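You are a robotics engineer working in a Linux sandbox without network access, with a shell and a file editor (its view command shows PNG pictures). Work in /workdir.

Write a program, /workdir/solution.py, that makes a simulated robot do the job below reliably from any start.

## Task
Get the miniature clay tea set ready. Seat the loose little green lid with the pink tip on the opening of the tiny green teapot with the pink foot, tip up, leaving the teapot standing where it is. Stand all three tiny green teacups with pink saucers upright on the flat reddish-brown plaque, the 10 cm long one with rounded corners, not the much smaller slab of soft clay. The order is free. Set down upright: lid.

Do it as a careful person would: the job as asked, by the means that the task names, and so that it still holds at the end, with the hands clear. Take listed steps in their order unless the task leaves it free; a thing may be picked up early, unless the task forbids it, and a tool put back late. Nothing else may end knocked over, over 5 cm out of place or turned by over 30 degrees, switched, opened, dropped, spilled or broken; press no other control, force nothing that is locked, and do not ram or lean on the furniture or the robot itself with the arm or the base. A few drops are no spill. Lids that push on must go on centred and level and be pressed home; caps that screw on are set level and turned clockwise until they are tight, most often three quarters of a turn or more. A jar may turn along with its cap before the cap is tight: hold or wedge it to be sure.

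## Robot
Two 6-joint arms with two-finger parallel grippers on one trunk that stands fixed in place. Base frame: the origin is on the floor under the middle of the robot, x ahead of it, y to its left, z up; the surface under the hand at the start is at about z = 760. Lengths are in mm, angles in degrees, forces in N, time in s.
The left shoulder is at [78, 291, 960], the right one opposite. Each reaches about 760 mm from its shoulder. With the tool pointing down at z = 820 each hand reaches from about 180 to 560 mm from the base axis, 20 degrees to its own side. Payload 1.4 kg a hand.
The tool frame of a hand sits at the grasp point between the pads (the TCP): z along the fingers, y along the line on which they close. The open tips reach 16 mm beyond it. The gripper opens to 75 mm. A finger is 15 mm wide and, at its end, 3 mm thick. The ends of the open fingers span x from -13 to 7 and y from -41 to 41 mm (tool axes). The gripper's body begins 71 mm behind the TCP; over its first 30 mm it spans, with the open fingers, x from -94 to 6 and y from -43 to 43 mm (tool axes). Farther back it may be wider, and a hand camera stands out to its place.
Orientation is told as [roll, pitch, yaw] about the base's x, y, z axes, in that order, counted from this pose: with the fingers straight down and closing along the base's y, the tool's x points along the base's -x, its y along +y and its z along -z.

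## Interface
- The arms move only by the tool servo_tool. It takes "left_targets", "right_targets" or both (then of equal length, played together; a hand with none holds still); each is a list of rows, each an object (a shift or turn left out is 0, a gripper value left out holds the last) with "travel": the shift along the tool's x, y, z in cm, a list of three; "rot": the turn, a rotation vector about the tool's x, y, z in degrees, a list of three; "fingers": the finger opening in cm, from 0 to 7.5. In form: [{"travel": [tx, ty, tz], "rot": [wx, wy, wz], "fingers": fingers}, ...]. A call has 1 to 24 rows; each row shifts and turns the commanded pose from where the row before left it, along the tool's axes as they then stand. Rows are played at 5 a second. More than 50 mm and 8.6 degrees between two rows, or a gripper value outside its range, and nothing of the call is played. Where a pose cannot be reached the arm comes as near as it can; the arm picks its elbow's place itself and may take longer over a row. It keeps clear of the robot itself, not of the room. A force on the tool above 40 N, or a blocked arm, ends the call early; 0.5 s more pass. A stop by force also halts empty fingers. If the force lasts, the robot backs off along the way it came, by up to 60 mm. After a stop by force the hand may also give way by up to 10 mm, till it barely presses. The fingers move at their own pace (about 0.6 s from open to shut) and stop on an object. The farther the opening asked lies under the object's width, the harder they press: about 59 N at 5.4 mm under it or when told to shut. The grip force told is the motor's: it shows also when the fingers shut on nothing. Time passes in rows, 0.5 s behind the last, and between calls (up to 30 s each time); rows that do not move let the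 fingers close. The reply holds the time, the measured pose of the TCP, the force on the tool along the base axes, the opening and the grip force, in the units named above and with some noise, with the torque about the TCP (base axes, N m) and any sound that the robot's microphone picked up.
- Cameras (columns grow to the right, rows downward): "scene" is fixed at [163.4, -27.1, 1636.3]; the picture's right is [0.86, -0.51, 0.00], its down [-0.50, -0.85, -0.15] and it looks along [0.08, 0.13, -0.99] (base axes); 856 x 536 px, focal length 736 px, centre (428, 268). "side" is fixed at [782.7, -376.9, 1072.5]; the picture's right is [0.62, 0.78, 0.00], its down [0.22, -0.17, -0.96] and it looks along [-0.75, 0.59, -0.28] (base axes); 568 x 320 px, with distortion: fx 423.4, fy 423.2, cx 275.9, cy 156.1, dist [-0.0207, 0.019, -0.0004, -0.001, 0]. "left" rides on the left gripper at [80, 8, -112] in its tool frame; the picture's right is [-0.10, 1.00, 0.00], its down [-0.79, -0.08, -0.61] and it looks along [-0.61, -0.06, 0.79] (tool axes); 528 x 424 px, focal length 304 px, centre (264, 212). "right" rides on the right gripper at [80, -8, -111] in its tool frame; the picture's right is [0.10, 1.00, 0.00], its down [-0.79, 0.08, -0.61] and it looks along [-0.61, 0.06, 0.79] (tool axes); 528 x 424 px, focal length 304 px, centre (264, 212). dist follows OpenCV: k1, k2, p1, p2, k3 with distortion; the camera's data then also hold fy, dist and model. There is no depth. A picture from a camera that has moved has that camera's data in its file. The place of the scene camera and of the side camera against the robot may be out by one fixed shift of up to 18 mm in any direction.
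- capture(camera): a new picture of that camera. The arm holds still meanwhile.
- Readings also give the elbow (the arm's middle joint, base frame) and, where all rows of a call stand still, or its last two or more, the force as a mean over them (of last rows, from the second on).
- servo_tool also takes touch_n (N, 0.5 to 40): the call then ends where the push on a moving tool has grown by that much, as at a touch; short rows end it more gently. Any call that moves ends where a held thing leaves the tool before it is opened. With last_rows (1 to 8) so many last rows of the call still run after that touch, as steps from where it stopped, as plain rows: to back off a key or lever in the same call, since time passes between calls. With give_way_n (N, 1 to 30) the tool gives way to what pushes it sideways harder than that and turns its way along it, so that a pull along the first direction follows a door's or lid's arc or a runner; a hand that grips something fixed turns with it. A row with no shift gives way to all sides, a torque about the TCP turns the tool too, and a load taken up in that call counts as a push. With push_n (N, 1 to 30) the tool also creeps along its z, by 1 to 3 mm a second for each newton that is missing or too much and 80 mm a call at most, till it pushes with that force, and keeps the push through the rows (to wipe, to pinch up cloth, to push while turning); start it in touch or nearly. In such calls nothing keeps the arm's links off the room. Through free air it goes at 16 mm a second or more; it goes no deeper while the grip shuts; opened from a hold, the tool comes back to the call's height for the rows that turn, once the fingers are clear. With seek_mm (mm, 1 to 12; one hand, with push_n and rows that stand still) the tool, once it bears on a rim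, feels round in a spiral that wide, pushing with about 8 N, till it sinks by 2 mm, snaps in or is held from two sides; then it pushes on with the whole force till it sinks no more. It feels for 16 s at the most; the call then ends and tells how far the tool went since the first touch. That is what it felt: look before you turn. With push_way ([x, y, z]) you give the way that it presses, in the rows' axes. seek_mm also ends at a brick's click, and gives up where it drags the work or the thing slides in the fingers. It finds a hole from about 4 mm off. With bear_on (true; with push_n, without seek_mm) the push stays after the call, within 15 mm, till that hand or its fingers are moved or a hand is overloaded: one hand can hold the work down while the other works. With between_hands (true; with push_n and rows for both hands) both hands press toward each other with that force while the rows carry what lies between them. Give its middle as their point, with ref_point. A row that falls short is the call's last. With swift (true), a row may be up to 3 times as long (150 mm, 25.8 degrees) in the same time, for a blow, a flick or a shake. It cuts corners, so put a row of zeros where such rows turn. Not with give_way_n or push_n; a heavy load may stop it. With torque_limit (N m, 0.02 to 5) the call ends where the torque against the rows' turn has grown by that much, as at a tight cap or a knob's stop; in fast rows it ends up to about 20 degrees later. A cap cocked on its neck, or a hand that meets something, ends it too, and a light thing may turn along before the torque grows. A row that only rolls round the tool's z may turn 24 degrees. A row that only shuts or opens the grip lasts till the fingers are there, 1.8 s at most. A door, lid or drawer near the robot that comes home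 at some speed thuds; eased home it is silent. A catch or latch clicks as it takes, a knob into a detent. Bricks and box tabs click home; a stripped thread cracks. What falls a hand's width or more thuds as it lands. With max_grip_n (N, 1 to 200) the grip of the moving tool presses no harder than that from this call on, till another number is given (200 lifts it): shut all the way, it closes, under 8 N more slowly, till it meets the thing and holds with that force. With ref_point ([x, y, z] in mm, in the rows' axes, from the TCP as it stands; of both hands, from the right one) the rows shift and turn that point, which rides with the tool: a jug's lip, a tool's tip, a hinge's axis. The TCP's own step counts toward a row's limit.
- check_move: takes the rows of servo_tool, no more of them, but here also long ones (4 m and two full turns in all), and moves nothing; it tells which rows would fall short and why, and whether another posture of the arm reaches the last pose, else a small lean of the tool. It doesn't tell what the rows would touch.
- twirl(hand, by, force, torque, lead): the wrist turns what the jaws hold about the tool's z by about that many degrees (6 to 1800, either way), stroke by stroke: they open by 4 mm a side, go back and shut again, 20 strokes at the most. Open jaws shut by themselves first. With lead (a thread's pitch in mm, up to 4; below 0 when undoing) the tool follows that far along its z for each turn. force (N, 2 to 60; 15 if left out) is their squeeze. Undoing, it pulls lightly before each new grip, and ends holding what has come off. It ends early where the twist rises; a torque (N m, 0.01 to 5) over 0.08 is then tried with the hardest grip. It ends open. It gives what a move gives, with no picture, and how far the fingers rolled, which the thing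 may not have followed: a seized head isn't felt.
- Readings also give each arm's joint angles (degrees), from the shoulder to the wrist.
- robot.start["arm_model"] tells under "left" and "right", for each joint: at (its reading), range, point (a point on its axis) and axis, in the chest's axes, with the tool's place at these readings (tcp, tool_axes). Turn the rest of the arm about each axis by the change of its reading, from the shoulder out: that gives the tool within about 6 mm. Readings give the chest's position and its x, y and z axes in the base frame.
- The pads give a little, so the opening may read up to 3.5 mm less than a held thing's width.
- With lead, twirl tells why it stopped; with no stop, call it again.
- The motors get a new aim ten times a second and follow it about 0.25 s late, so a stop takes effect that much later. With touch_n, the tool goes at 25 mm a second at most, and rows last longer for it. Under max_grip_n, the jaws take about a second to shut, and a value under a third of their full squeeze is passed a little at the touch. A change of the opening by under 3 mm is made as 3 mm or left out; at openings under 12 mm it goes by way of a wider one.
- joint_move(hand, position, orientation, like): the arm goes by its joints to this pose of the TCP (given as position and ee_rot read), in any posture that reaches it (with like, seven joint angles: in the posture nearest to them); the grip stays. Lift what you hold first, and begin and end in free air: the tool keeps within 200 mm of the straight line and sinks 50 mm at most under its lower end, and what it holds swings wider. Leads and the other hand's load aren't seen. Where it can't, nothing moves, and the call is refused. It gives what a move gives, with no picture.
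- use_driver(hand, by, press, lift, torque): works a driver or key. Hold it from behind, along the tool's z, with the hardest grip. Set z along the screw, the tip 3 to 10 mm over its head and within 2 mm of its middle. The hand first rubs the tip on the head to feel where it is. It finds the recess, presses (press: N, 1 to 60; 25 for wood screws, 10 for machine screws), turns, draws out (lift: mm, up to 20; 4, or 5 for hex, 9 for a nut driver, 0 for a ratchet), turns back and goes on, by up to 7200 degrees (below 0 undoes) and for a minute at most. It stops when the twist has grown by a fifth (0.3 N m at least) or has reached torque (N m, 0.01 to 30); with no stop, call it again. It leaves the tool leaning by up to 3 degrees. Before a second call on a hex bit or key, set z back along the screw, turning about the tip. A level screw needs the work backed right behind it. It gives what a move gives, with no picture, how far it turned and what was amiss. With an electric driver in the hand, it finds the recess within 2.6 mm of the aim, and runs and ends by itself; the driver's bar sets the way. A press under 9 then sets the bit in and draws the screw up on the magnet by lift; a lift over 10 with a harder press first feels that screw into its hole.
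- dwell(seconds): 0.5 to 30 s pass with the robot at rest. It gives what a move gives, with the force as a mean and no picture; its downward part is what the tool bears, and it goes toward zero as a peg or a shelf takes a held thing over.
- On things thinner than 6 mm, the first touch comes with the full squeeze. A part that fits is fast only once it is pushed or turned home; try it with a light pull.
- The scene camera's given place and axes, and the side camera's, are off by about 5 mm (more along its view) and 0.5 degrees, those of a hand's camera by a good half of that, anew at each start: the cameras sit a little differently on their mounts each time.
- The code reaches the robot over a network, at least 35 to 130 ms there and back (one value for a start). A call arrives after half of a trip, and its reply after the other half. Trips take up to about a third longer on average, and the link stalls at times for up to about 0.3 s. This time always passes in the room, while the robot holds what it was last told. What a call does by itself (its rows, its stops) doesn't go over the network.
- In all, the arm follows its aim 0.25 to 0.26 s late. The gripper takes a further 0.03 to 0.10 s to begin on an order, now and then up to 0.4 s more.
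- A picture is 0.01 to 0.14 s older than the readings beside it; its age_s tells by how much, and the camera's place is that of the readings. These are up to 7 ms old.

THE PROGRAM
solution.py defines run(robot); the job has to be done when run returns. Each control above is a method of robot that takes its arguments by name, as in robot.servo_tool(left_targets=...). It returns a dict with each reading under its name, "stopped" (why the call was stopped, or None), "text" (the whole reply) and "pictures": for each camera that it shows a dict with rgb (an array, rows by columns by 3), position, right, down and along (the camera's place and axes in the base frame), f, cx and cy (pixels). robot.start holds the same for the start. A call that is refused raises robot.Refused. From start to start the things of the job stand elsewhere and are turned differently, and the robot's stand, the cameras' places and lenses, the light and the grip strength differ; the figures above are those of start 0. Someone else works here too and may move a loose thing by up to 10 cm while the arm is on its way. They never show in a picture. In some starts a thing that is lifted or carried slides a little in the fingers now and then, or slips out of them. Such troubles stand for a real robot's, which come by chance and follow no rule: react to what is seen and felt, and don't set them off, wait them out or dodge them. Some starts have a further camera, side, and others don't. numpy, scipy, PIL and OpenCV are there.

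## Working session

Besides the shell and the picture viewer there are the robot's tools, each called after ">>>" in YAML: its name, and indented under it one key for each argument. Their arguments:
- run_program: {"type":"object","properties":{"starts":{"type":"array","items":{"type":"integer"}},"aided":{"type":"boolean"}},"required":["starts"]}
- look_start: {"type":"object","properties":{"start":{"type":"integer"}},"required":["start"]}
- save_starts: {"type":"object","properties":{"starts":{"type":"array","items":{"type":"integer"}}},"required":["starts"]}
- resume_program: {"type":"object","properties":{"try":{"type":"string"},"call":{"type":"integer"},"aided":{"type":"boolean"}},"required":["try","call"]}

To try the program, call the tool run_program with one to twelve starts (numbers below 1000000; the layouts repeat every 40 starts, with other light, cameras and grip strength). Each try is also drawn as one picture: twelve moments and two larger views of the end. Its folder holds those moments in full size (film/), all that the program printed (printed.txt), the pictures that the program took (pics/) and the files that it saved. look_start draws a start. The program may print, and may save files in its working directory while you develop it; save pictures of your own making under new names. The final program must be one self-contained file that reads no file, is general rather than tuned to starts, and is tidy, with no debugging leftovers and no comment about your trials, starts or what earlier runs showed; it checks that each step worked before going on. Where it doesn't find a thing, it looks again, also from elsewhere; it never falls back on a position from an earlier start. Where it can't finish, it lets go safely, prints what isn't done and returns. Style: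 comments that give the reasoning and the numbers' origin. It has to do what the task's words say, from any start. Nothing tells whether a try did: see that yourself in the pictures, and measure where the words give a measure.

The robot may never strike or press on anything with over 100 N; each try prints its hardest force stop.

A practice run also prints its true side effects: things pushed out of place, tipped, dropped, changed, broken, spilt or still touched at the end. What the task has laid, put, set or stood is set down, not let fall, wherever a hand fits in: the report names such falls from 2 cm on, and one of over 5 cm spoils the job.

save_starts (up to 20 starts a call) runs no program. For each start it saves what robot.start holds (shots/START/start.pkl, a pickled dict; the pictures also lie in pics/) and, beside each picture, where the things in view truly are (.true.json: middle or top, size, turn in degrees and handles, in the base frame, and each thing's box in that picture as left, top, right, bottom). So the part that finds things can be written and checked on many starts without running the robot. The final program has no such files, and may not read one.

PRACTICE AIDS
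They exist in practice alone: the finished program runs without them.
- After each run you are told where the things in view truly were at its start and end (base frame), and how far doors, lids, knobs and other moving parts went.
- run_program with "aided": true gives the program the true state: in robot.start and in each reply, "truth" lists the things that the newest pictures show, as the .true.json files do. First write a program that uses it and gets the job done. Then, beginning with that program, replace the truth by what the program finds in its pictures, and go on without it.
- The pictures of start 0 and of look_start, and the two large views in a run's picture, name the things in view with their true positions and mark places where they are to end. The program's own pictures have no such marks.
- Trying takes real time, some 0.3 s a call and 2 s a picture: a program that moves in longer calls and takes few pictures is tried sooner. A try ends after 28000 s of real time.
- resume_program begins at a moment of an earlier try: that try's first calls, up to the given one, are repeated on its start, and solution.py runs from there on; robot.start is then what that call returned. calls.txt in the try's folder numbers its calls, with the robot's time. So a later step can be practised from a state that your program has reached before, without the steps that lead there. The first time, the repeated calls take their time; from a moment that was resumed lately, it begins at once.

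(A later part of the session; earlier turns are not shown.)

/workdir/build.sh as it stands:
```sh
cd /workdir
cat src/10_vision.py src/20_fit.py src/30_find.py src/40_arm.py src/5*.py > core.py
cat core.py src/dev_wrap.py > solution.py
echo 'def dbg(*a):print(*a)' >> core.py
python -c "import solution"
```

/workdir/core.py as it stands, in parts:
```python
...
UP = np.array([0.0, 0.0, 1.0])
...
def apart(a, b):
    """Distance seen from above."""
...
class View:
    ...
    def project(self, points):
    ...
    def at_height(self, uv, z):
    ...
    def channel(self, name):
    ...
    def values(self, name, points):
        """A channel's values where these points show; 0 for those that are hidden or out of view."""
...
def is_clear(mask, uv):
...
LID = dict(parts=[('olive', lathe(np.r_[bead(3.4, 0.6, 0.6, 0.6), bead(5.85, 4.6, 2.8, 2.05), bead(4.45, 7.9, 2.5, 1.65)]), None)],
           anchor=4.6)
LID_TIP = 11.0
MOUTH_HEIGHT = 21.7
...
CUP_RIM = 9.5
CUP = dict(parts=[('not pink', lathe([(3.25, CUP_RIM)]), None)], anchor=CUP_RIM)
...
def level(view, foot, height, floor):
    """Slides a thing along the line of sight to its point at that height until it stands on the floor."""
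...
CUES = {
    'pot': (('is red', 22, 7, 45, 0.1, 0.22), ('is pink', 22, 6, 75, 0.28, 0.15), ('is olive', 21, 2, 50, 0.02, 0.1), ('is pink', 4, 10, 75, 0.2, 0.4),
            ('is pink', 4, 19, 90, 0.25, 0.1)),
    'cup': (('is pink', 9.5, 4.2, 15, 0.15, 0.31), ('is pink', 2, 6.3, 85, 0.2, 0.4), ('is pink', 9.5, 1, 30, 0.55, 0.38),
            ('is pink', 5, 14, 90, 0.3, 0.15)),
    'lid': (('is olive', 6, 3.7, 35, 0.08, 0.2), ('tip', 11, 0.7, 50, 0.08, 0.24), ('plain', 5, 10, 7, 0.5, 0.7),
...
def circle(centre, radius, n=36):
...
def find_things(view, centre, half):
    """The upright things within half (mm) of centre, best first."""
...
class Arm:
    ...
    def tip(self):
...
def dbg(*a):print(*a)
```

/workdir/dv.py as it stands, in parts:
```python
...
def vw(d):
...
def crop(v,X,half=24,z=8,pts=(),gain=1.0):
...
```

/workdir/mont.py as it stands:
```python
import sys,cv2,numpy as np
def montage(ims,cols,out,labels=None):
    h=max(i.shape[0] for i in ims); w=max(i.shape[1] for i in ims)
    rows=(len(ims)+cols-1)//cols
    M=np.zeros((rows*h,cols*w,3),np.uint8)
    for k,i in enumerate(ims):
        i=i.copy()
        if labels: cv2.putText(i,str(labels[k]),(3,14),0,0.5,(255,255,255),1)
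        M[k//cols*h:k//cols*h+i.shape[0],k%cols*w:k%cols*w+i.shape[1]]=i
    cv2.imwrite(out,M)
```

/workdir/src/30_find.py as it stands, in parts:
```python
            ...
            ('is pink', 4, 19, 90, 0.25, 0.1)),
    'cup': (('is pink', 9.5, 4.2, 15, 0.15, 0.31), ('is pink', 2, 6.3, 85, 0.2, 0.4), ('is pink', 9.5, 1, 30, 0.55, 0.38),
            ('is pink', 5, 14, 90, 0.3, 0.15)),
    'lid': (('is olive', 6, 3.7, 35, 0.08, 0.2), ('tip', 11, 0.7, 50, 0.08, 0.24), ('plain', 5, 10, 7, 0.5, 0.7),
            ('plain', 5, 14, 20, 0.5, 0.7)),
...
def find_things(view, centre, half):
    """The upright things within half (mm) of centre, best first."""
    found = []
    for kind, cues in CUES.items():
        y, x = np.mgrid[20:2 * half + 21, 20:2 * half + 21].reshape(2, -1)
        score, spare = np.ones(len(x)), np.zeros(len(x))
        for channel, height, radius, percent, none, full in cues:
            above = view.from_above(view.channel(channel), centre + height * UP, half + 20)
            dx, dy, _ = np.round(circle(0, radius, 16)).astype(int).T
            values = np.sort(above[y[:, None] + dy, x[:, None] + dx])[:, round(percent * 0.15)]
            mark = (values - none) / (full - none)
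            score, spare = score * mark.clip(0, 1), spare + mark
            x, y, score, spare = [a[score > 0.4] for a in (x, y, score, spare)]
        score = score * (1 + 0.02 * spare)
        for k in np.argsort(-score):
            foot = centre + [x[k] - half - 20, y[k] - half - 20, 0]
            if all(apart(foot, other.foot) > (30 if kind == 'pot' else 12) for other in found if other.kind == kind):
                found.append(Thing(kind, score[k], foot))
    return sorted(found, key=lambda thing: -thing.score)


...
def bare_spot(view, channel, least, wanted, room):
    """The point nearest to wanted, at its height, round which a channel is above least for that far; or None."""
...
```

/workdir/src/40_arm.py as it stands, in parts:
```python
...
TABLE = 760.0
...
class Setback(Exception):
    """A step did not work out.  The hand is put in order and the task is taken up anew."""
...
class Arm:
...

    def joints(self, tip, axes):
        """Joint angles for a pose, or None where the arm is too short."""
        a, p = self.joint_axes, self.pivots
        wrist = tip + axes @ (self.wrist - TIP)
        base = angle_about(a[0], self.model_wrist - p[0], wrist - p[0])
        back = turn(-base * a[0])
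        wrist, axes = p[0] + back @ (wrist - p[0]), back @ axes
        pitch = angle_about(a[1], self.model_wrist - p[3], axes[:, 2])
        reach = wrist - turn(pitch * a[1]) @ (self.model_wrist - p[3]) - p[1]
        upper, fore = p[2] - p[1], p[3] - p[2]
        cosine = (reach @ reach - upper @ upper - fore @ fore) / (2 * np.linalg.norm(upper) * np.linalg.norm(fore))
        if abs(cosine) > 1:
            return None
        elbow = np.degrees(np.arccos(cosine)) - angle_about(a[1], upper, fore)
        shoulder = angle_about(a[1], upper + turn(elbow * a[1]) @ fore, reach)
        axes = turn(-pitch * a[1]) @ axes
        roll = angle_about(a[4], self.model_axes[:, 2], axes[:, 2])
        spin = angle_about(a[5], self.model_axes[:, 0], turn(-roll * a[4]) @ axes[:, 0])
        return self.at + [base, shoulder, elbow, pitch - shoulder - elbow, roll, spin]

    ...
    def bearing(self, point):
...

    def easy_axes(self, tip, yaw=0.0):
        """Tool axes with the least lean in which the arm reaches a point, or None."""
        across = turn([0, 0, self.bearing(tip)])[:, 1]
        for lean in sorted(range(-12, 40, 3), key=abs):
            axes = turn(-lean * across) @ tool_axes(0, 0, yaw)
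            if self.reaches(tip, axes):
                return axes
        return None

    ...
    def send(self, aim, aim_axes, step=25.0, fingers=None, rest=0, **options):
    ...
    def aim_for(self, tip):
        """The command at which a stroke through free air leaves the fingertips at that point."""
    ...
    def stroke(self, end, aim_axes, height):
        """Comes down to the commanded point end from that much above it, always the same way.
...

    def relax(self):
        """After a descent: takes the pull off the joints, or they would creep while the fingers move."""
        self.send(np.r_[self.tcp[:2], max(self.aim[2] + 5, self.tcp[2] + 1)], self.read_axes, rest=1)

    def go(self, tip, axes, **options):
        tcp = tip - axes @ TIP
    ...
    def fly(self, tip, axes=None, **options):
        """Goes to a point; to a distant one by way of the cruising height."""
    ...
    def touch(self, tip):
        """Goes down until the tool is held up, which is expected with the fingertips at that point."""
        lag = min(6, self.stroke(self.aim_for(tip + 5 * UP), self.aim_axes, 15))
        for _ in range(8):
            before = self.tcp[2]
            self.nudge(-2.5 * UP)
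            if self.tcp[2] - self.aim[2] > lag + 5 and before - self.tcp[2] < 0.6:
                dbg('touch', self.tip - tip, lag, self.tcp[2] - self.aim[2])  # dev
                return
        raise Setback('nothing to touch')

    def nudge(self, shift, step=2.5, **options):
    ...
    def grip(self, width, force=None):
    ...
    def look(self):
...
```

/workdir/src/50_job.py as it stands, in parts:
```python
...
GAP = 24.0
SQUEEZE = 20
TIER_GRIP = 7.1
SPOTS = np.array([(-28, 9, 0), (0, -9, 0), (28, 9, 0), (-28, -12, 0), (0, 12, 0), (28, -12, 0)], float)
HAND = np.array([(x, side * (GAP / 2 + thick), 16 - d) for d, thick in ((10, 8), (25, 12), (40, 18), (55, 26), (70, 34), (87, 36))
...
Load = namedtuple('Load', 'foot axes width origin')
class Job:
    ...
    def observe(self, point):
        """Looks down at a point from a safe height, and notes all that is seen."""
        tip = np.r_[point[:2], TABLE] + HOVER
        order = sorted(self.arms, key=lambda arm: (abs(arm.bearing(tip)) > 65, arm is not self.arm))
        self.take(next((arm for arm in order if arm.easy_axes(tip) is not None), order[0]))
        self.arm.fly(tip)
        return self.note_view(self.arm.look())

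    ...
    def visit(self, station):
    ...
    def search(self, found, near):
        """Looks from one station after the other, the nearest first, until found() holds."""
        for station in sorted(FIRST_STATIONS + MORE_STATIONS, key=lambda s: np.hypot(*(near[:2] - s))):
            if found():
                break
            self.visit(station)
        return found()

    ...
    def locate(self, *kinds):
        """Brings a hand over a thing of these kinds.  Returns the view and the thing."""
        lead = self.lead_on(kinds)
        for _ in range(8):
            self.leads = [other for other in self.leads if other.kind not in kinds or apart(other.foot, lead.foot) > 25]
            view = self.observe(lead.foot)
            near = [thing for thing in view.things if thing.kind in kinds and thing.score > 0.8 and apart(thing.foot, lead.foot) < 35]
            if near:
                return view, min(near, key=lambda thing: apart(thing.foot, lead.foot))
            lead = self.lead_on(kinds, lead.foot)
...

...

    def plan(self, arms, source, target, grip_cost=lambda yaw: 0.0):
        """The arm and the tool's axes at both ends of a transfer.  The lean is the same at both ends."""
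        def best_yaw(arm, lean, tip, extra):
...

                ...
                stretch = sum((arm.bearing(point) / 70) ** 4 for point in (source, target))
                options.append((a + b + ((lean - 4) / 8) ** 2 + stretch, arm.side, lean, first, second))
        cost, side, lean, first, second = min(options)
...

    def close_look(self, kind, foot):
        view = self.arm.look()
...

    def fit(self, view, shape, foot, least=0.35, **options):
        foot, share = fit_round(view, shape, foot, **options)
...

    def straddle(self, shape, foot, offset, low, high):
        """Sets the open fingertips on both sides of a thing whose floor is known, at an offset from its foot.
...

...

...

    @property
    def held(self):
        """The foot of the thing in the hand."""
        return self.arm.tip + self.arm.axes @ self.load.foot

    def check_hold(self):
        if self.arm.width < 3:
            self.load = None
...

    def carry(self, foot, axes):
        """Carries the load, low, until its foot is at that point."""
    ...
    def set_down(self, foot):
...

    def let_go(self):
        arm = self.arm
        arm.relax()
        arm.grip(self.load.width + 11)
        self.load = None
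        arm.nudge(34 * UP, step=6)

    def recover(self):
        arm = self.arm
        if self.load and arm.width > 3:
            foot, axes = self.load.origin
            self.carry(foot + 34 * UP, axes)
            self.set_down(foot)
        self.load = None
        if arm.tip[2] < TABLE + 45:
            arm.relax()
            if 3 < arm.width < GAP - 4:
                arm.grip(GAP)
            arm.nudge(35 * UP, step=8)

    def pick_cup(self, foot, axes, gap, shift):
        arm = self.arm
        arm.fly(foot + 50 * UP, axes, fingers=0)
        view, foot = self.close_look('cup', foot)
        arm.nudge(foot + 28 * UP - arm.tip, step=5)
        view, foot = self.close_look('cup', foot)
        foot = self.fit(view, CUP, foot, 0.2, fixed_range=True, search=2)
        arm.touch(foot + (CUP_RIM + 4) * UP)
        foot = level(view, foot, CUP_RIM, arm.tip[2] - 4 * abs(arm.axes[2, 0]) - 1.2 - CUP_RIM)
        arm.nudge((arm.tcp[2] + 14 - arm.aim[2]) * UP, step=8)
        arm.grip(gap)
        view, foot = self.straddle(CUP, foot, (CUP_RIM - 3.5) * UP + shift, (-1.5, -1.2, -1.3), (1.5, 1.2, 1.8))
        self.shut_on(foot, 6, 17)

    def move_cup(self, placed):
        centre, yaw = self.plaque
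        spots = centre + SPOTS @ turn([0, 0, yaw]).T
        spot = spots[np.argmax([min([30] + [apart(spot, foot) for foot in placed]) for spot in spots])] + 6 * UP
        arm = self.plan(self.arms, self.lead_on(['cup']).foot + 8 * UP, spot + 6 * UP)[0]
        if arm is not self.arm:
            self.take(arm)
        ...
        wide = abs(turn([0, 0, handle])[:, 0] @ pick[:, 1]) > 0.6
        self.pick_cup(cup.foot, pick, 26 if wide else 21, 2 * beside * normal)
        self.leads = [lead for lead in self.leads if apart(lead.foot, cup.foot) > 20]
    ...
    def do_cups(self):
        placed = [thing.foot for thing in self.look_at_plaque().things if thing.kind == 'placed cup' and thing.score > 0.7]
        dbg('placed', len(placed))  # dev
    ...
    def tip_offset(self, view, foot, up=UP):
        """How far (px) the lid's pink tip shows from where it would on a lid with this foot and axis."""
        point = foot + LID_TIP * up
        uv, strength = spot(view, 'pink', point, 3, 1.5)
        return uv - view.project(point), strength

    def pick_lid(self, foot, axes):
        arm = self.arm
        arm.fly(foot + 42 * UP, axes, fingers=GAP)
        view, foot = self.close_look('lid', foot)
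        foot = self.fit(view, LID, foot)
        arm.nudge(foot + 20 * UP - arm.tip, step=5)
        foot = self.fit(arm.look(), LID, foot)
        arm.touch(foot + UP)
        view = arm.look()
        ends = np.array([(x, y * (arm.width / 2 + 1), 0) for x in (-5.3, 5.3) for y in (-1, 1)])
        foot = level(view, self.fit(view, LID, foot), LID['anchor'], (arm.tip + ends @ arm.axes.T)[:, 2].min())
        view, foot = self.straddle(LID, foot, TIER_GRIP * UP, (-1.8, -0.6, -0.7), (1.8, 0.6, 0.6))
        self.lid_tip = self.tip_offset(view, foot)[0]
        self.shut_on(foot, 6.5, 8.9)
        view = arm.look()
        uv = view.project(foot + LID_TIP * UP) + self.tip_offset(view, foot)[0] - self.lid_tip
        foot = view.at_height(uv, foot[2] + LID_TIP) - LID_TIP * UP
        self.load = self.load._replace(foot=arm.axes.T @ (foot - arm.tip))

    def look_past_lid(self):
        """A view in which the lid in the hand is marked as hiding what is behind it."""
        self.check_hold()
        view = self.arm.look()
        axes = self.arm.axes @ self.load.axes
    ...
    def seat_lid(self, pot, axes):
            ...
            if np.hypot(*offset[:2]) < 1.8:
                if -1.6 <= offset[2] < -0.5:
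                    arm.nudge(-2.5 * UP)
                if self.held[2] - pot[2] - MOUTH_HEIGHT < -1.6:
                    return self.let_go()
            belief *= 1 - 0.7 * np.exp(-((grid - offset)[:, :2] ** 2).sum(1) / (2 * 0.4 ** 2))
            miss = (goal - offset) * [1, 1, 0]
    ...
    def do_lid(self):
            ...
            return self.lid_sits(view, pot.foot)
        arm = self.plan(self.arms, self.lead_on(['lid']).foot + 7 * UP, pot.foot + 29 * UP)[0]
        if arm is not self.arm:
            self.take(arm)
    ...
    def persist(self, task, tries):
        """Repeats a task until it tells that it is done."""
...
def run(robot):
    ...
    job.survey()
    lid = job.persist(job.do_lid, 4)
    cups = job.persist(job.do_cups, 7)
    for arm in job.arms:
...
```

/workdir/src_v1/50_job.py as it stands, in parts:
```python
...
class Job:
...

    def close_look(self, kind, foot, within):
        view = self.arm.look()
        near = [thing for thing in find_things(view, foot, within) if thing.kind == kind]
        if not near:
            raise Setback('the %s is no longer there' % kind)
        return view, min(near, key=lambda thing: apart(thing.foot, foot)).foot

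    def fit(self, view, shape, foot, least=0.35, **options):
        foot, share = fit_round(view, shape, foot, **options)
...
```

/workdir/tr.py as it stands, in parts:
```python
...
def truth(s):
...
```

View /workdir/v/a.png

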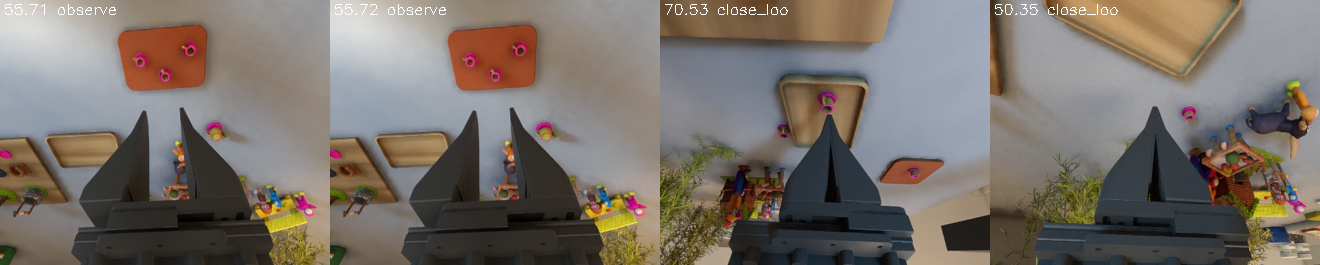

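```bash
cd /workdir && cat > an41.py <<'E'
from dv import *
import sys,core
def marks(v,foot,cues):
    best=(-9,None)
    for dx in range(-6,7):
        for dy in range(-6,7):
            f=foot+[dx,dy,0];m=[(np.sort(v.values(c,circle(f+h*UP,r,16)))[round(p*.15)]-a)/(b-a) for c,h,r,p,a,b in cues]
            s=np.sum(np.clip(m,-1,1))
            if s>best[0]:best=(s,np.array(m),f)
    return best
ims=[];lab=[]
for r,i,P in (('021_start70',52,(510,-63)),('021_start70',53,(510,-62)),('021_start70',56,(510,-62)),('021_start70',60,(519,-66)),('021_start55',71,(324,135)),('021_start55',72,(324,135))):
    L=pickle.load(open(f'runs/{r}/log.pkl','rb'));v=vw(L[i]);s,m,f=marks(v,np.r_[P,760.],CUES['cup']);print(r,i,m,f)
    pts=[(v.project(circle(f+h*UP,rr,16)),col) for (c,h,rr,p,a,b),col in zip(CUES['cup'],[(0,255,0),(255,0,0),(0,255,255),(255,255,255)])]
    c=crop(v,f+5*UP,28,5,pts);ims.append(c);lab.append(str(i))
    v2=vw(L[i]);v2.rgb=np.repeat(v.channel('is pink')[...,None]*400,3,2);ims.append(crop(v2,f+5*UP,28,5));lab.append('')
montage(ims,6,'v/a.png',lab)
E
python an41.py
```

```text
021_start70 52 [0.53 2.71 3.24 0.07] [509. -62. 760.]
021_start70 53 [-0.43  2.76  3.24  0.87] [510. -62. 760.]
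021_start70 56 [1.   1.96 3.24 0.88] [510. -62. 760.]
021_start70 60 [0.72 2.26 3.24 1.  ] [521. -70. 760.]
021_start55 71 [0.32 1.41 3.24 2.  ] [324. 135. 760.]
021_start55 72 [0.55 1.42 3.24 2.  ] [324. 135. 760.]
```

View /workdir/v/a.png

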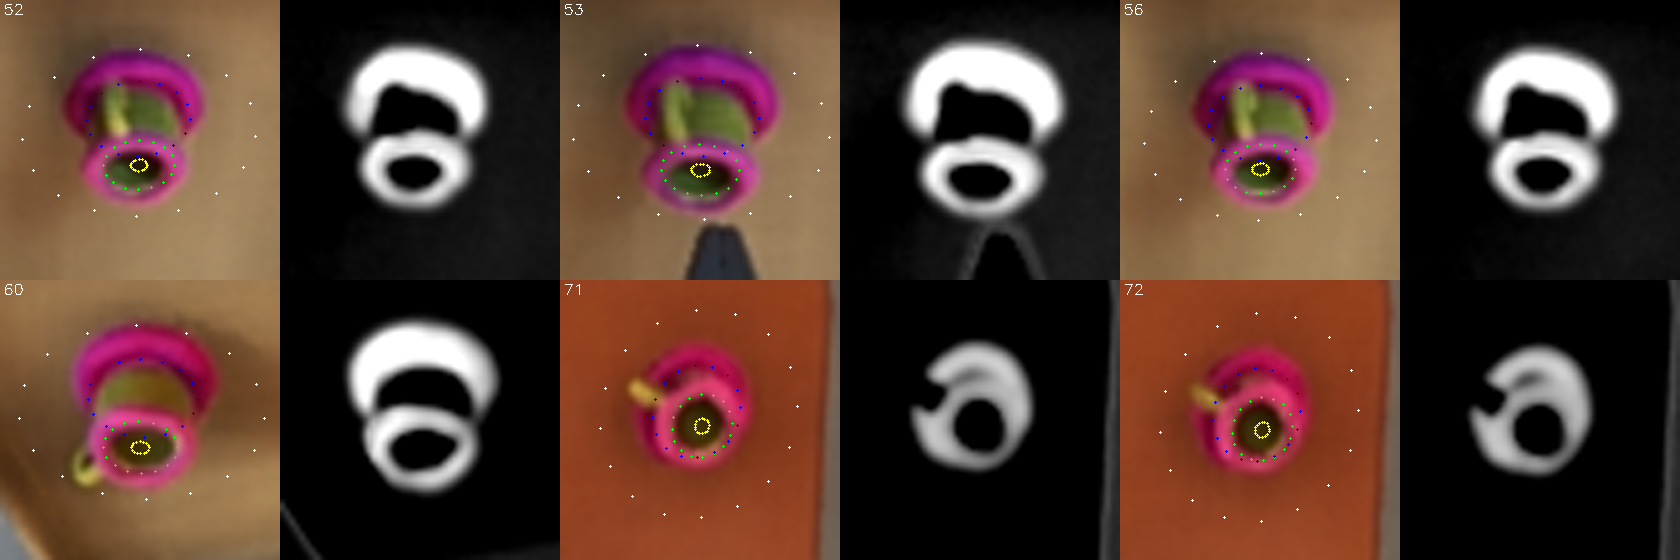

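```bash
cd /workdir && cat > an42.py <<'E'
from dv import *
import core,sys
V={'old':CUES['cup'],
 'a':(('is pink', 9.5, 4.6, 15, 0.13, 0.28), ('is pink', 2, 6.3, 85, 0.2, 0.38), ('is pink', 9.5, 1, 30, 0.55, 0.38), ('is pink', 7, 16, 85, 0.3, 0.15)),
 'b':(('is pink', 10, 4.6, 20, 0.13, 0.28), ('is pink', 2, 6.3, 85, 0.2, 0.38), ('is pink', 10, 1, 30, 0.5, 0.33), ('is pink', 7, 16, 85, 0.3, 0.15)),
 'c':(('is pink', 9.5, 4.8, 20, 0.13, 0.28), ('is pink', 2, 6.3, 85, 0.2, 0.38), ('is pink', 9.5, 1, 30, 0.5, 0.33), ('is pink', 7, 16, 85, 0.3, 0.15)),
}
R={k:([],[]) for k in V}
for f in sorted(glob.glob('runs/01[57]*/log.pkl')+glob.glob('runs/021*/log.pkl')):
    L=pickle.load(open(f,'rb'))
    for i,d in enumerate(L):
        v=vw(d)
        if v.tip[2]<780 or d['tag'] in('straddle','move_cup','look_past_lid') or i%1:continue
        cups=[np.array(t['centre'],float) for t in d.get('truth',[]) if 'teacup' in t['name'] and t.get('tilt',0)<10 and t['centre'][2]<775]
        c=v.at_height(v.centre-(0,60),760)
        for k in V:
            core.CUES.clear();core.CUES['cup']=V[k]
            T=find_things(v,c,200);used=set()
            if cups and T:
                sh=min(([t.foot-p for t in T if t.score>.9 for p in cups]+[np.zeros(3)]),key=lambda s:sum(min(12,min(apart(t.foot-s,p) for t in T)) for p in cups)+.3*np.hypot(*s[:2]))*[1,1,0]
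            else: sh=np.zeros(3)
            for p in cups:
                m=[(t.score,n) for n,t in enumerate(T) if apart(t.foot-sh,p)<12]
                used|={n for _,n in m}
                if apart(p,v.tip)<50 and is_clear(v.hidden,v.project(circle(p+sh,12))).all(): R[k][0].append((max(m)[0] if m else 0,f[5:8]+'_'+f[14:16],i))
            R[k][1].extend((t.score,f[5:8]+'_'+f[14:16],i,t.foot[:2].round().tolist()) for n,t in enumerate(T) if n not in used and all(apart(t.foot,p)>30 for p in cups))
for k,(a,b) in R.items():
    a.sort();b.sort(reverse=True);print(k,len(a),[(round(float(s),2),r,i) for s,r,i in a[:9]]);print('   false',len(b),[(round(float(x[0]),2),*x[1:]) for x in b[:6]])
E
time python an42.py
```

```text
old 388 [(0.0, '017_43', 62), (0.0, '017_43', 81), (0.0, '017_43', 82), (0.0, '017_43', 97), (0.0, '017_45', 39), (0.0, '021_55', 71), (0.0, '021_70', 52), (0.0, '021_70', 53), (0.0, '021_70', 63)]
   false 27 [(1.14, '017_43', 79, [494.0, -103.0]), (0.89, '017_44', 10, [753.0, -16.0]), (0.87, '017_42', 22, [657.0, 16.0]), (0.83, '017_43', 94, [497.0, -105.0]), (0.81, '021_44', 10, [755.0, -17.0]), (0.73, '017_44', 18, [760.0, -32.0])]
a 388 [(0.0, '017_43', 62), (0.0, '017_43', 81), (0.0, '017_43', 97), (0.0, '017_45', 39), (0.0, '021_70', 50), (0.0, '021_70', 54), (0.0, '021_70', 57), (1.15, '017_43', 72), (1.15, '015_70', 8)]
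   false 72 [(1.15, '021_43', 44, [482.0, -149.0]), (1.14, '021_43', 1, [485.0, -149.0]), (1.09, '021_43', 38, [483.0, -148.0]), (1.02, '017_44', 10, [752.0, -14.0]), (1.01, '015_68', 16, [372.0, 102.0]), (0.99, '017_42', 22, [657.0, 17.0])]
b 389 [(0.0, '017_43', 81), (0.0, '017_43', 82), (0.0, '017_45', 39), (0.0, '021_70', 50), (0.0, '021_70', 54), (0.0, '021_70', 57), (0.62, '021_70', 46), (1.15, '015_70', 8), (1.15, '021_55', 72)]
   false 94 [(1.17, '021_43', 38, [483.0, -148.0]), (1.16, '015_68', 11, [375.0, 99.0]), (1.16, '015_50', 1, [412.0, 242.0]), (1.16, '015_68', 16, [374.0, 102.0]), (1.16, '015_55', 7, [428.0, 160.0]), (1.16, '017_41', 12, [475.0, 255.0])]
c 391 [(0.0, '017_43', 61), (0.0, '017_43', 81), (0.0, '017_45', 39), (0.0, '021_70', 50), (0.0, '021_70', 54), (0.0, '021_70', 57), (1.15, '015_70', 8), (1.15, '021_55', 66), (1.15, '021_55', 71)]
   false 102 [(1.19, '015_55', 7, [430.0, 161.0]), (1.17, '017_41', 12, [476.0, 255.0]), (1.17, '015_50', 1, [412.0, 242.0]), (1.16, '021_50', 24, [403.0, 242.0]), (1.16, '015_68', 11, [375.0, 99.0]), (1.16, '021_43', 38, [483.0, -148.0])]
real	1m36.358s
user	1m34.923s
sys	0m10.985s
```

```bash
cd /workdir && python - <<'E'
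p='src/30_find.py';s=open(p).read()
a=s.index("    'cup': (");b=s.index("    'lid': (")
s=s[:a]+"""    'cup': (('is pink', 9.5, 4.6, 15, 0.13, 0.28), ('is pink', 2, 6.3, 85, 0.2, 0.38), ('is pink', 9.5, 1, 30, 0.45, 0.25),
            ('is pink', 7, 16, 85, 0.3, 0.15)),
"""+s[b:]
open(p,'w').write(s)
E
sh build.sh; cat > an43.py <<'E'
from dv import *
ims=[];lab=[];F=[]
for f in sorted(glob.glob('runs/01[57]*/log.pkl')+glob.glob('runs/021*/log.pkl')):
    L=pickle.load(open(f,'rb'))
    for i,d in enumerate(L):
        v=vw(d)
        if v.tip[2]<780 or d['tag'] in('straddle','move_cup','look_past_lid'):continue
        cups=[np.array(t['centre'],float) for t in d.get('truth',[]) if 'teacup' in t['name'] and t['centre'][2]<775]
        T=[t for t in find_things(v,v.at_height(v.centre-(0,60),760),200) if t.kind=='cup']
        for t in T:
            if all(apart(t.foot,p)>30 for p in cups): F.append((t.score,cv2.resize(crop(v,t.foot+[0,0,8],20,4,gain=1.2),(100,100),interpolation=cv2.INTER_AREA),f"{f[14:16]}.{i} {t.score:.2f}"))
        if (f[5:8]+'_'+f[14:16],i) in [('017_43', 62), ('017_43', 81), ('017_45', 39), ('021_70', 50)]: print(f,i,v.tip,[(t.foot[:2],round(t.score,2)) for t in T],[p[:2] for p in cups])
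F.sort(key=lambda x:-x[0]);print(len(F))
montage([x[1] for x in F[:28]],14,'v/a.png',[x[2] for x in F[:28]])
E
python an43.py
```

```text
runs/017_start43/log.pkl 62 [466.76 -89.46 787.  ] [(array([470.14, -87.97]), np.float64(1.18)), (array([464.14, -52.97]), np.float64(1.18)), (array([ 453.14, -135.97]), np.float64(1.17))] [array([ 454., -123.]), array([465., -86.]), array([462., -54.])]
runs/017_start43/log.pkl 81 [460.13 -92.73 806.15] [(array([472.16, -89.22]), np.float64(1.19)), (array([462.16, -53.22]), np.float64(1.17)), (array([ 453.16, -136.22]), np.float64(1.16))] [array([ 454., -123.]), array([467., -86.]), array([460., -54.])]
runs/017_start45/log.pkl 39 [331.72  80.98 872.79] [(array([329.69,  53.81]), np.float64(1.18)), (array([460.69, -83.19]), np.float64(1.15))] [array([ 451., -132.]), array([463., -86.]), array([331.,  32.])]
runs/021_start70/log.pkl 50 [397.71  99.95 857.79] [(array([386.48,  78.4 ]), np.float64(1.21)), (array([515.48, -81.6 ]), np.float64(1.15)), (array([560.48, -23.6 ]), np.float64(1.11))] [array([513., -68.]), array([381.,  77.]), array([558., -13.])]
35
```

View /workdir/v/a.png

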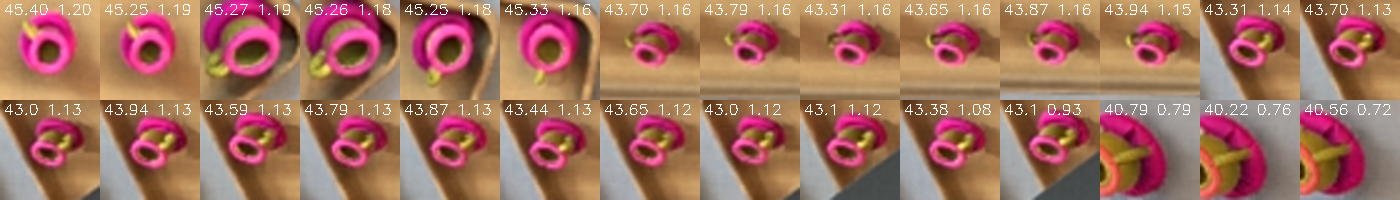

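```bash
cd /workdir && python - <<'E'
def sub(s,a,b,new):
    i=s.index(a);j=s.index(b,i) if b else len(s);return s[:i]+new+s[j:]
p='src/40_arm.py';s=open(p).read()
s=sub(s,'    def relax(','    def go(','''    def relax(self):
        """Takes the pull off the joints, or they would creep while the fingers move."""
        self.send(self.tcp, self.read_axes, rest=1)

''')
s=s.replace("def easy_axes(self, tip, yaw=0.0):","def easy_axes(self, tip, yaw=0.0, most=39):").replace("range(-12, 40, 3)","range(-12, most + 1, 3)")
s=s.replace('''                dbg('touch', self.tip - tip, lag, self.tcp[2] - self.aim[2])  # dev
                return
''','''                dbg('touch', self.tip - tip, lag, self.tcp[2] - self.aim[2])  # dev
                return self.relax()
''')
s=s.replace('''    def joints(self''','''    @property
    def floor(self):
        """Height of the fingertips' lowest corner."""
        corners = np.array([(x, y * (self.width / 2 + 1), 0) for x in (-5.3, 5.3) for y in (-1, 1)])
        return (self.tip + corners @ self.axes.T)[:, 2].min()

    def joints(self''')
open(p,'w').write(s)

p='src/30_find.py';s=open(p).read()
s=s.replace("score > 0.4]","score > 0.7]").replace("        for k in np.argsort(-score):\n","        for k in np.argsort(-score)[:(score > 0.85).sum()]:\n")
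open(p,'w').write(s)

p='src/50_job.py';s=open(p).read()
s=s.replace('TIER_GRIP = 7.1\n','')
s=s.replace("if arm.easy_axes(tip) is not None), order[0]))","if arm.easy_axes(tip, most=27) is not None), order[0]))")
s=s.replace("(abs(arm.bearing(tip)) > 65,","(abs(arm.bearing(tip)) > 75,")
s=s.replace(" and thing.score > 0.8 and"," and").replace(" and thing.score > 0.7]","]")
s=s.replace("def plan(self, arms, source, target, grip_cost=lambda yaw: 0.0):","def plan(self, arms, source, target, grip_cost=lambda yaw: 0.0, usual_lean=8):")
s=s.replace("((lean - 4) / 8) ** 2 + stretch,","((lean - 4) / usual_lean) ** 2 + stretch + (arm is not self.arm),")
s=sub(s,'    def close_look(','    def fit(','''    def close_look(self, kind, foot, within):
        view = self.arm.look()
        near = [thing.foot for thing in find_things(view, foot, within) if thing.kind == kind]
        if not near:
            raise Setback('the %s is no longer there' % kind)
        return view, min(near, key=lambda other: apart(other, foot))

''')
s=sub(s,'    def straddle(','    def carry(','''    def straddle(self, find, foot, heights, shift=np.zeros(3)):
        """Sets the open fingertips on both sides of a thing whose floor is known.  heights are the least,
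        the wanted and the greatest height of their edge at the thing's axis."""
        def height():
            return (arm.tip - foot) @ arm.axes[:, 2] / arm.axes[2, 2]

        def in_place():
            dbg('straddle', count, arm.tip - foot - shift, height())  # dev
            return apart(arm.tip, foot + shift) < 2.5 and least < height() < greatest

        arm = self.arm
        least, wanted, greatest = heights
        end, aim_axes = arm.aim_for(foot + shift + (wanted + 0.5) * UP), arm.aim_axes
        for count in range(10):
            lag = arm.stroke(end, aim_axes, 22)
            if lag > 14:
                raise Setback('something is in the way of the fingers')
            above = height() - wanted - 0.5
            for _ in range(6):
                if height() > wanted + 0.3 and apart(arm.tip, foot + shift) < 3:
                    arm.nudge(-0.7 * UP)
            arm.relax()
            if count % 3 == 0 or in_place():
                view = arm.look()
                foot = find(view, foot)
                if in_place():
                    return view, foot
            end = end + max(0.4, 0.9 / (1 + count / 2)) * np.r_[(foot + shift - arm.tip)[:2], -above]
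        raise Setback('the fingers do not get into place')

    def shut_on(self, foot, least, most):
        arm = self.arm
        arm.grip(0, SQUEEZE)
        dbg('shut', arm.width, arm.tip - foot)  # dev
        if not least < arm.width < most:
            width = arm.width
            arm.grip(20)
            raise Setback('the grip is %.1f mm wide' % width)
        self.load = Load(arm.axes.T @ (foot - arm.tip), arm.axes.T, arm.width, (foot, arm.axes))

    @property
    def held(self):
        """The foot of the thing in the hand."""
        return self.arm.tip + self.arm.axes @ self.load.foot

    def check_hold(self):
        if self.arm.width < EMPTY:
            raise Setback('it slipped out')

''')
s=s.replace("SQUEEZE = 20\n","SQUEEZE = 20\nEMPTY = 0.8\n")
s=sub(s,'    def let_go(','    def move_cup(','''    def let_go(self):
        arm = self.arm
        arm.grip(max(arm.width + 8, 14))
        self.load = None
        arm.nudge(36 * UP, step=6)

    def recover(self):
        """Puts back what the hand still holds, and lifts the hand clear."""
        arm = self.arm
        if self.load and arm.width > EMPTY:
            foot, axes = self.load.origin
            self.carry(foot + 34 * UP, axes)
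            self.set_down(foot)
        self.load = None
        if arm.tip[2] < TABLE + 45:
            arm.relax()
            arm.nudge(35 * UP, step=8)

    def feel_floor(self, spot):
        """Height of the surface at a bare spot, felt with shut fingers."""
        arm = self.arm
        arm.nudge(spot + 28 * UP - arm.tip, step=8)
        arm.touch(spot)
        floor = arm.floor
        dbg('floor', floor - spot[2])  # dev
        arm.nudge(34 * UP, step=8)
        return floor

    def pick_cup(self, foot, axes, gap, shift, on_tray):
        def find(view, foot):
            return level(view, self.fit(view, CUP, foot, 0.2, fixed_range=True), CUP_RIM, foot[2])

        arm = self.arm
        arm.fly(foot + 55 * UP, axes, fingers=0)
        view, foot = self.close_look('cup', foot + 4 * on_tray * UP, 25)
        spot = bare_spot(view, 'wood' if on_tray else 'plain', 0.6, foot, 13)
        if spot is None:
            raise Setback('there is no bare spot near the cup')
        foot = level(view, foot, CUP_RIM, self.feel_floor(spot))
        arm.nudge(foot + 30 * UP - arm.tip, step=8, fingers=gap, rest=1)
        view, foot = self.close_look('cup', foot, 15)
        view, foot = self.straddle(find, find(view, foot), (4.0, 5.5, 7.6), shift)
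        self.shut_on(foot, 6, 17)

''')
s=s.replace("self.pick_cup(cup.foot, pick, 26 if wide else 21, 2 * beside * normal)","self.pick_cup(cup.foot, pick, 26 if wide else 20, 2 * beside * normal, gap <= 0)")
s=sub(s,'    def pick_lid(','    def look_past_lid(','''    def pick_lid(self, foot, axes):
        def find(view, foot):
            return level(view, self.fit(view, LID, foot), LID['anchor'], foot[2])

        arm = self.arm
        arm.fly(foot + 42 * UP, axes, fingers=GAP)
        view, foot = self.close_look('lid', foot, 25)
        foot = self.fit(view, LID, foot)
        arm.nudge(foot + 22 * UP - arm.tip, step=5)
        view, foot = self.close_look('lid', foot, 12)
        foot = self.fit(view, LID, foot)
        arm.touch(foot + UP)
        view = arm.look()
        foot = find(view, level(view, foot, LID['anchor'], arm.floor))
        view, foot = self.straddle(find, foot, (2.5, 3.1, 3.6))
        self.lid_tip = self.tip_offset(view, foot)[0]
        self.shut_on(foot, 10.2, 11.8)
        view = arm.look()
        uv = view.project(foot + LID_TIP * UP) + self.tip_offset(view, foot)[0] - self.lid_tip
        foot = view.at_height(uv, foot[2] + LID_TIP) - LID_TIP * UP
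        self.load = self.load._replace(foot=arm.axes.T @ (foot - arm.tip))

''')
s=s.replace("uv, strength = spot(view, 'pink', point, 3, 1.5)","uv, strength = spot(view, 'pink', point, 4, 1.5)")
s=s.replace('''                if -1.6 <= offset[2] < -0.5:
                    arm.nudge(-2.5 * UP)
                if self.held[2] - pot[2] - MOUTH_HEIGHT < -1.6:
                    return self.let_go()
''','''                if offset[2] < -0.4:
                    arm.nudge(-2 * UP)
                    dbg('pushed', self.held[2] - pot[2] - MOUTH_HEIGHT, self.load.foot)  # dev
                if self.held[2] - pot[2] - MOUTH_HEIGHT < -0.9:
                    arm.relax()
                    return self.let_go()
''')
s=s.replace("pot.foot + 29 * UP)[0]","pot.foot + 25 * UP, usual_lean=5)[0]").replace("pot.foot + 29 * UP)\n","pot.foot + 25 * UP, usual_lean=5)\n").replace(".foot + 7 * UP",".foot + 3 * UP")
s=s.replace("job.persist(job.do_lid, 4)","job.persist(job.do_lid, 5)").replace("job.persist(job.do_cups, 7)","job.persist(job.do_cups, 8)")
s=s.replace('''            if found():
                break
            self.visit(station)''','''            if found():
                break
            self.visit(station)''')
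open(p,'w').write(s)
E
sh build.sh; grep -n "usual_lean\|score" src/50_job.py | cut -c1-150
cat > res.py <<'E'
"""Outcome of aided runs from the logged truth."""
import pickle,glob,sys,numpy as np
for f in sorted(glob.glob(f'runs/{sys.argv[1]}*/dbg.txt')):
    L=open(f).read().splitlines();n=sum('stroke' in l for l in L);m=len({tuple(l.split()[1:4:2]) for l in L if 'straddle' in l})
    g=lambda k,i:[l.split()[i] for l in L if l.split()[2]==k]
    print(f.split('/')[1],'strokes',n,'straddles',m,'w',*g('shut',3),'pushed',*g('pushed',3),'sits',*g('sits',3),'floor',*g('floor',3),'|',' ; '.join(' '.join(l.split())[:70] for l in L if any(k in l for k in('SETBACK','sound','tilt')))[:500])
E
```

```text
68:                    thing = Thing('placed cup', thing.score, raised)
105:        return max(leads, key=lambda lead: lead.score)
133:    def plan(self, arms, source, target, grip_cost=lambda yaw: 0.0, usual_lean=8):
149:                options.append((a + b + ((lean - 4) / usual_lean) ** 2 + stretch + (arm is not self.arm), arm.side, lean, first, second))
420:        arm = self.plan(self.arms, self.lead_on(['lid']).foot + 3 * UP, pot.foot + 25 * UP, usual_lean=5)[0]
425:        _, pick, place = self.plan([self.arm], lid.foot + 3 * UP, pot.foot + 25 * UP, usual_lean=5)
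```

>>> run_program:
  starts: [40,44,55,70]
  aided: true

```text
start 40: the program ran to its end; ended at 254 s after 189 calls; force stops 0; side effects: none; picture: runs/024_start40/film.png
truly, at the start (base frame, mm): clay teapot lid middle [258.0, 226.0, 766.0], turned 67.0 degrees; clay teapot middle [381.0, 160.0, 771.0], turned -77.0 degrees; clay teacup with pressed-on saucer middle [420.0, -43.0, 770.0], turned 47.0 degrees; clay base plaque top [280.0, 50.0, 766.0], turned -90.0 degrees; clay teacup with pressed-on saucer middle [415.0, -86.0, 769.0], turned -128.0 degrees; clay teacup with pressed-on saucer middle [368.0, -68.0, 765.0], turned 169.0 degrees; clay base plaque middle [280.0, 50.0, 763.0], turned -90.0 degrees; orange clay figurine middle [412.0, 67.0, 779.0], turned -90.0 degrees; small wooden tray middle [415.0, -85.0, 764.0], turned -90.0 degrees; clay plate middle [407.0, -218.0, 769.0], turned -90.0 degrees; clay ox middle [439.0, 73.0, 787.0], turned -90.0 degrees; clay cooking stove middle [443.0, -212.0, 774.0], turned -82.0 degrees; clay plate middle [407.0, -252.0, 769.0], turned -90.0 degrees; clay watermelon half middle [483.0, 74.0, 800.0], turned -90.0 degrees; clay watermelon half middle [480.0, 64.0, 800.0], turned -90.0 degrees; clay watermelon middle [484.0, 52.0, 804.0], turned -90.0 degrees
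truly, at the end (base frame, mm): clay teapot lid middle [381.0, 162.0, 786.0], turned 98.0 degrees; clay teapot middle [381.0, 160.0, 771.0], turned -77.0 degrees; clay teacup with pressed-on saucer middle [293.0, 52.0, 772.0], turned 39.0 degrees; clay base plaque top [280.0, 50.0, 766.0], turned -90.0 degrees; clay teacup with pressed-on saucer middle [277.0, 79.0, 771.0], turned -105.0 degrees; clay teacup with pressed-on saucer middle [271.0, 27.0, 771.0], turned -131.0 degrees; clay plum middle [409.0, -360.0, 773.0], turned -40.0 degrees; clay lemon middle [409.0, -326.0, 773.0], turned -90.0 degrees; clay flatbread middle [409.0, -290.0, 769.0], turned -90.0 degrees; clay pail middle [451.0, -372.0, 777.0], turned -90.0 degrees; clay cooking pot middle [449.0, -336.0, 774.0], turned -90.0 degrees; clay water pitcher middle [453.0, -302.0, 776.0], turned -90.0 degrees; clay plate middle [407.0, -252.0, 769.0], turned -90.0 degrees; clay griddle middle [447.0, -260.0, 770.0], turned -110.0 degrees; display board middle [465.0, -290.0, 764.0], turned -90.0 degrees; clay plate middle [407.0, -218.0, 769.0], turned -90.0 degrees
lid True cups True
46 pictures;

start 44: the program ran to its end; ended at 284 s after 225 calls; force stops 0; side effects: none; picture: runs/024_start44/film.png
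truly, at the start (base frame, mm): clay teapot lid middle [406.0, 313.0, 766.0], turned -166.0 degrees; clay teapot middle [563.0, 164.0, 771.0], turned -169.0 degrees; clay teacup with pressed-on saucer middle [503.0, -121.0, 770.0], turned -80.0 degrees; clay base plaque top [380.0, 50.0, 766.0], turned -90.0 degrees; clay teacup with pressed-on saucer middle [515.0, -86.0, 769.0], turned -128.0 degrees; clay teacup with pressed-on saucer middle [495.0, -45.0, 769.0], turned 51.0 degrees; clay base plaque middle [380.0, 50.0, 763.0], turned -90.0 degrees; orange clay figurine middle [512.0, 67.0, 779.0], turned -90.0 degrees; clay ox middle [539.0, 73.0, 787.0], turned -90.0 degrees; clay watermelon half middle [583.0, 74.0, 800.0], turned -90.0 degrees; clay watermelon half middle [580.0, 64.0, 800.0], turned -90.0 degrees; blue clay figurine middle [635.0, 234.0, 782.0], turned -90.0 degrees; clay watermelon middle [584.0, 52.0, 804.0], turned -90.0 degrees; clay strawberry middle [598.0, 71.0, 801.0], turned -90.0 degrees; clay doll middle [644.0, 217.0, 784.0], turned -90.0 degrees; clay fruit cart middle [596.0, 61.0, 780.0], turned -90.0 degrees
truly, at the end (base frame, mm): clay teapot lid middle [565.0, 166.0, 787.0], turned -39.0 degrees; clay teapot middle [563.0, 164.0, 771.0], turned -168.0 degrees; clay teacup with pressed-on saucer middle [376.0, 77.0, 772.0], turned -92.0 degrees; clay base plaque top [380.0, 50.0, 766.0], turned -90.0 degrees; clay teacup with pressed-on saucer middle [375.0, 23.0, 771.0], turned -120.0 degrees; clay teacup with pressed-on saucer middle [400.0, 59.0, 771.0], turned 69.0 degrees; clay plum middle [509.0, -360.0, 773.0], turned -40.0 degrees; clay lemon middle [509.0, -326.0, 773.0], turned -90.0 degrees; banding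 wheel plate middle [340.0, -580.0, 814.0], turned to -0.0 degrees (shut 0.0, open 360.0); clay flatbread middle [509.0, -290.0, 769.0], turned -90.0 degrees; clay plate middle [507.0, -252.0, 769.0], turned -90.0 degrees; clay cooking pot middle [549.0, -336.0, 774.0], turned -90.0 degrees; clay pail middle [551.0, -372.0, 777.0], turned -90.0 degrees; clay water pitcher middle [553.0, -302.0, 776.0], turned -90.0 degrees; clay plate middle [507.0, -218.0, 769.0], turned -90.0 degrees; banding wheel middle [340.0, -580.0, 778.0], turned -90.0 degrees
truly, parts that move: banding wheel plate turns from 0 (shut) to 360 (open) degrees: -0 at the start, -0 to -0 on the way, -0 at the end; clay house door turns from 0 (shut) to 100 (open) degrees: 38 at the start, 38 to 38 on the way, 38 at the end
lid False cups True
50 pictures;

start 55: the program ran to its end; ended at 261 s after 199 calls; force stops 0; side effects: none; picture: runs/024_start55/film.png
truly, at the start (base frame, mm): clay teapot lid middle [355.0, 184.0, 766.0], turned 118.0 degrees; clay teapot middle [435.0, 170.0, 771.0], turned 80.0 degrees; clay teacup with pressed-on saucer middle [444.0, 28.0, 766.0], turned 180.0 degrees; clay base plaque top [330.0, 100.0, 766.0], turned -90.0 degrees; clay teacup with pressed-on saucer middle [465.0, -36.0, 769.0], turned -128.0 degrees; clay teacup with pressed-on saucer middle [441.0, -77.0, 769.0], turned 180.0 degrees; clay base plaque middle [330.0, 100.0, 763.0], turned -90.0 degrees; orange clay figurine middle [462.0, 117.0, 779.0], turned -90.0 degrees; clay ox middle [490.0, 123.0, 787.0], turned -90.0 degrees; small wooden tray middle [465.0, -35.0, 764.0], turned -90.0 degrees; clay plate middle [457.0, -168.0, 769.0], turned -90.0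 degrees; clay watermelon half middle [530.0, 114.0, 800.0], turned -90.0 degrees; clay watermelon half middle [533.0, 124.0, 800.0], turned -90.0 degrees; clay plate middle [457.0, -202.0, 769.0], turned -90.0 degrees; clay watermelon middle [534.0, 102.0, 804.0], turned -90.0 degrees; clay cooking stove middle [493.0, -162.0, 774.0], turned -82.0 degrees
truly, at the end (base frame, mm): clay teapot lid middle [435.0, 168.0, 786.0], turned 118.0 degrees; clay teapot middle [435.0, 170.0, 771.0], turned 80.0 degrees; clay teacup with pressed-on saucer middle [325.0, 71.0, 772.0], turned 166.0 degrees; clay base plaque top [330.0, 100.0, 766.0], turned -90.0 degrees; clay teacup with pressed-on saucer middle [340.0, 97.0, 771.0], turned -111.0 degrees; clay teacup with pressed-on saucer middle [324.0, 126.0, 771.0], turned -151.0 degrees; banding wheel plate middle [290.0, -530.0, 814.0], turned to -0.0 degrees (shut 0.0, open 360.0); clay lemon middle [459.0, -276.0, 773.0], turned -90.0 degrees; clay pail middle [501.0, -322.0, 777.0], turned -90.0 degrees; clay flatbread middle [459.0, -240.0, 769.0], turned -90.0 degrees; clay cooking pot middle [499.0, -286.0, 774.0], turned -90.0 degrees; banding wheel middle [290.0, -530.0, 778.0], turned -90.0 degrees; clay water pitcher middle [503.0, -252.0, 776.0], turned -90.0 degrees; clay plate middle [457.0, -202.0, 769.0], turned -90.0 degrees; clay charpai cot middle [557.0, -306.0, 778.0], turned -98.0 degrees; display board middle [515.0, -240.0, 764.0], turned -90.0 degrees
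truly, parts that move: banding wheel plate turns from 0 (shut) to 360 (open) degrees: -0 at the start, -0 to -0 on the way, -0 at the end
lid True cups True
48 pictures;

start 70: the program ran to its end; ended at 321 s after 256 calls; force stops 0; side effects: cup tray was pushed out of place; picture: runs/024_start70/film.png
truly, at the start (base frame, mm): clay teapot lid middle [359.0, 229.0, 766.0], turned 172.0 degrees; clay teapot middle [583.0, 299.0, 771.0], turned 159.0 degrees; clay teacup with pressed-on saucer middle [512.0, -68.0, 770.0], turned -70.0 degrees; clay base plaque top [380.0, 100.0, 766.0], turned -90.0 degrees; clay teacup with pressed-on saucer middle [515.0, -36.0, 769.0], turned -128.0 degrees; clay teacup with pressed-on saucer middle [558.0, -13.0, 765.0], turned -98.0 degrees; clay base plaque middle [380.0, 100.0, 763.0], turned -90.0 degrees; orange clay figurine middle [512.0, 117.0, 779.0], turned -90.0 degrees; small wooden tray middle [515.0, -35.0, 764.0], turned -90.0 degrees; clay ox middle [540.0, 123.0, 787.0], turned -90.0 degrees; clay plate middle [507.0, -168.0, 769.0], turned -90.0 degrees; clay watermelon half middle [583.0, 124.0, 800.0], turned -90.0 degrees; clay plate middle [507.0, -202.0, 769.0], turned -90.0 degrees; clay watermelon half middle [580.0, 114.0, 800.0], turned -90.0 degrees; clay watermelon middle [584.0, 102.0, 804.0], turned -90.0 degrees; clay cooking stove middle [543.0, -162.0, 774.0], turned -82.0 degrees
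truly, at the end (base frame, mm): clay teapot lid middle [587.0, 298.0, 786.0], turned 173.0 degrees; clay teapot middle [584.0, 299.0, 771.0], turned 159.0 degrees; clay teacup with pressed-on saucer middle [379.0, 128.0, 772.0], turned 44.0 degrees; clay base plaque top [380.0, 100.0, 766.0], turned -90.0 degrees; clay teacup with pressed-on saucer middle [376.0, 74.0, 771.0], turned -111.0 degrees; clay teacup with pressed-on saucer middle [395.0, 113.0, 771.0], turned -139.0 degrees; banding wheel plate middle [340.0, -530.0, 814.0], turned to -0.0 degrees (shut 0.0, open 360.0); banding wheel middle [340.0, -530.0, 778.0], turned -90.0 degrees; clay plum middle [509.0, -310.0, 773.0], turned -40.0 degrees; clay lemon middle [509.0, -276.0, 773.0], turned -90.0 degrees; clay flatbread middle [509.0, -240.0, 769.0], turned -90.0 degrees; clay pail middle [551.0, -322.0, 777.0], turned -90.0 degrees; clay cooking pot middle [549.0, -286.0, 774.0], turned -90.0 degrees; clay plate middle [507.0, -202.0, 769.0], turned -90.0 degrees; clay water pitcher middle [553.0, -252.0, 776.0], turned -90.0 degrees; clay plate middle [507.0, -168.0, 769.0], turned -90.0 degrees
truly, parts that move: banding wheel plate turns from 0 (shut) to 360 (open) degrees: -0 at the start, -0 to -0 on the way, -0 at the end; clay house door turns from 0 (shut) to 100 (open) degrees: 38 at the start, 38 to 38 on the way, 38 at the end
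lid True cups True
54 pictures; the grip is 1.9 mm wide
```

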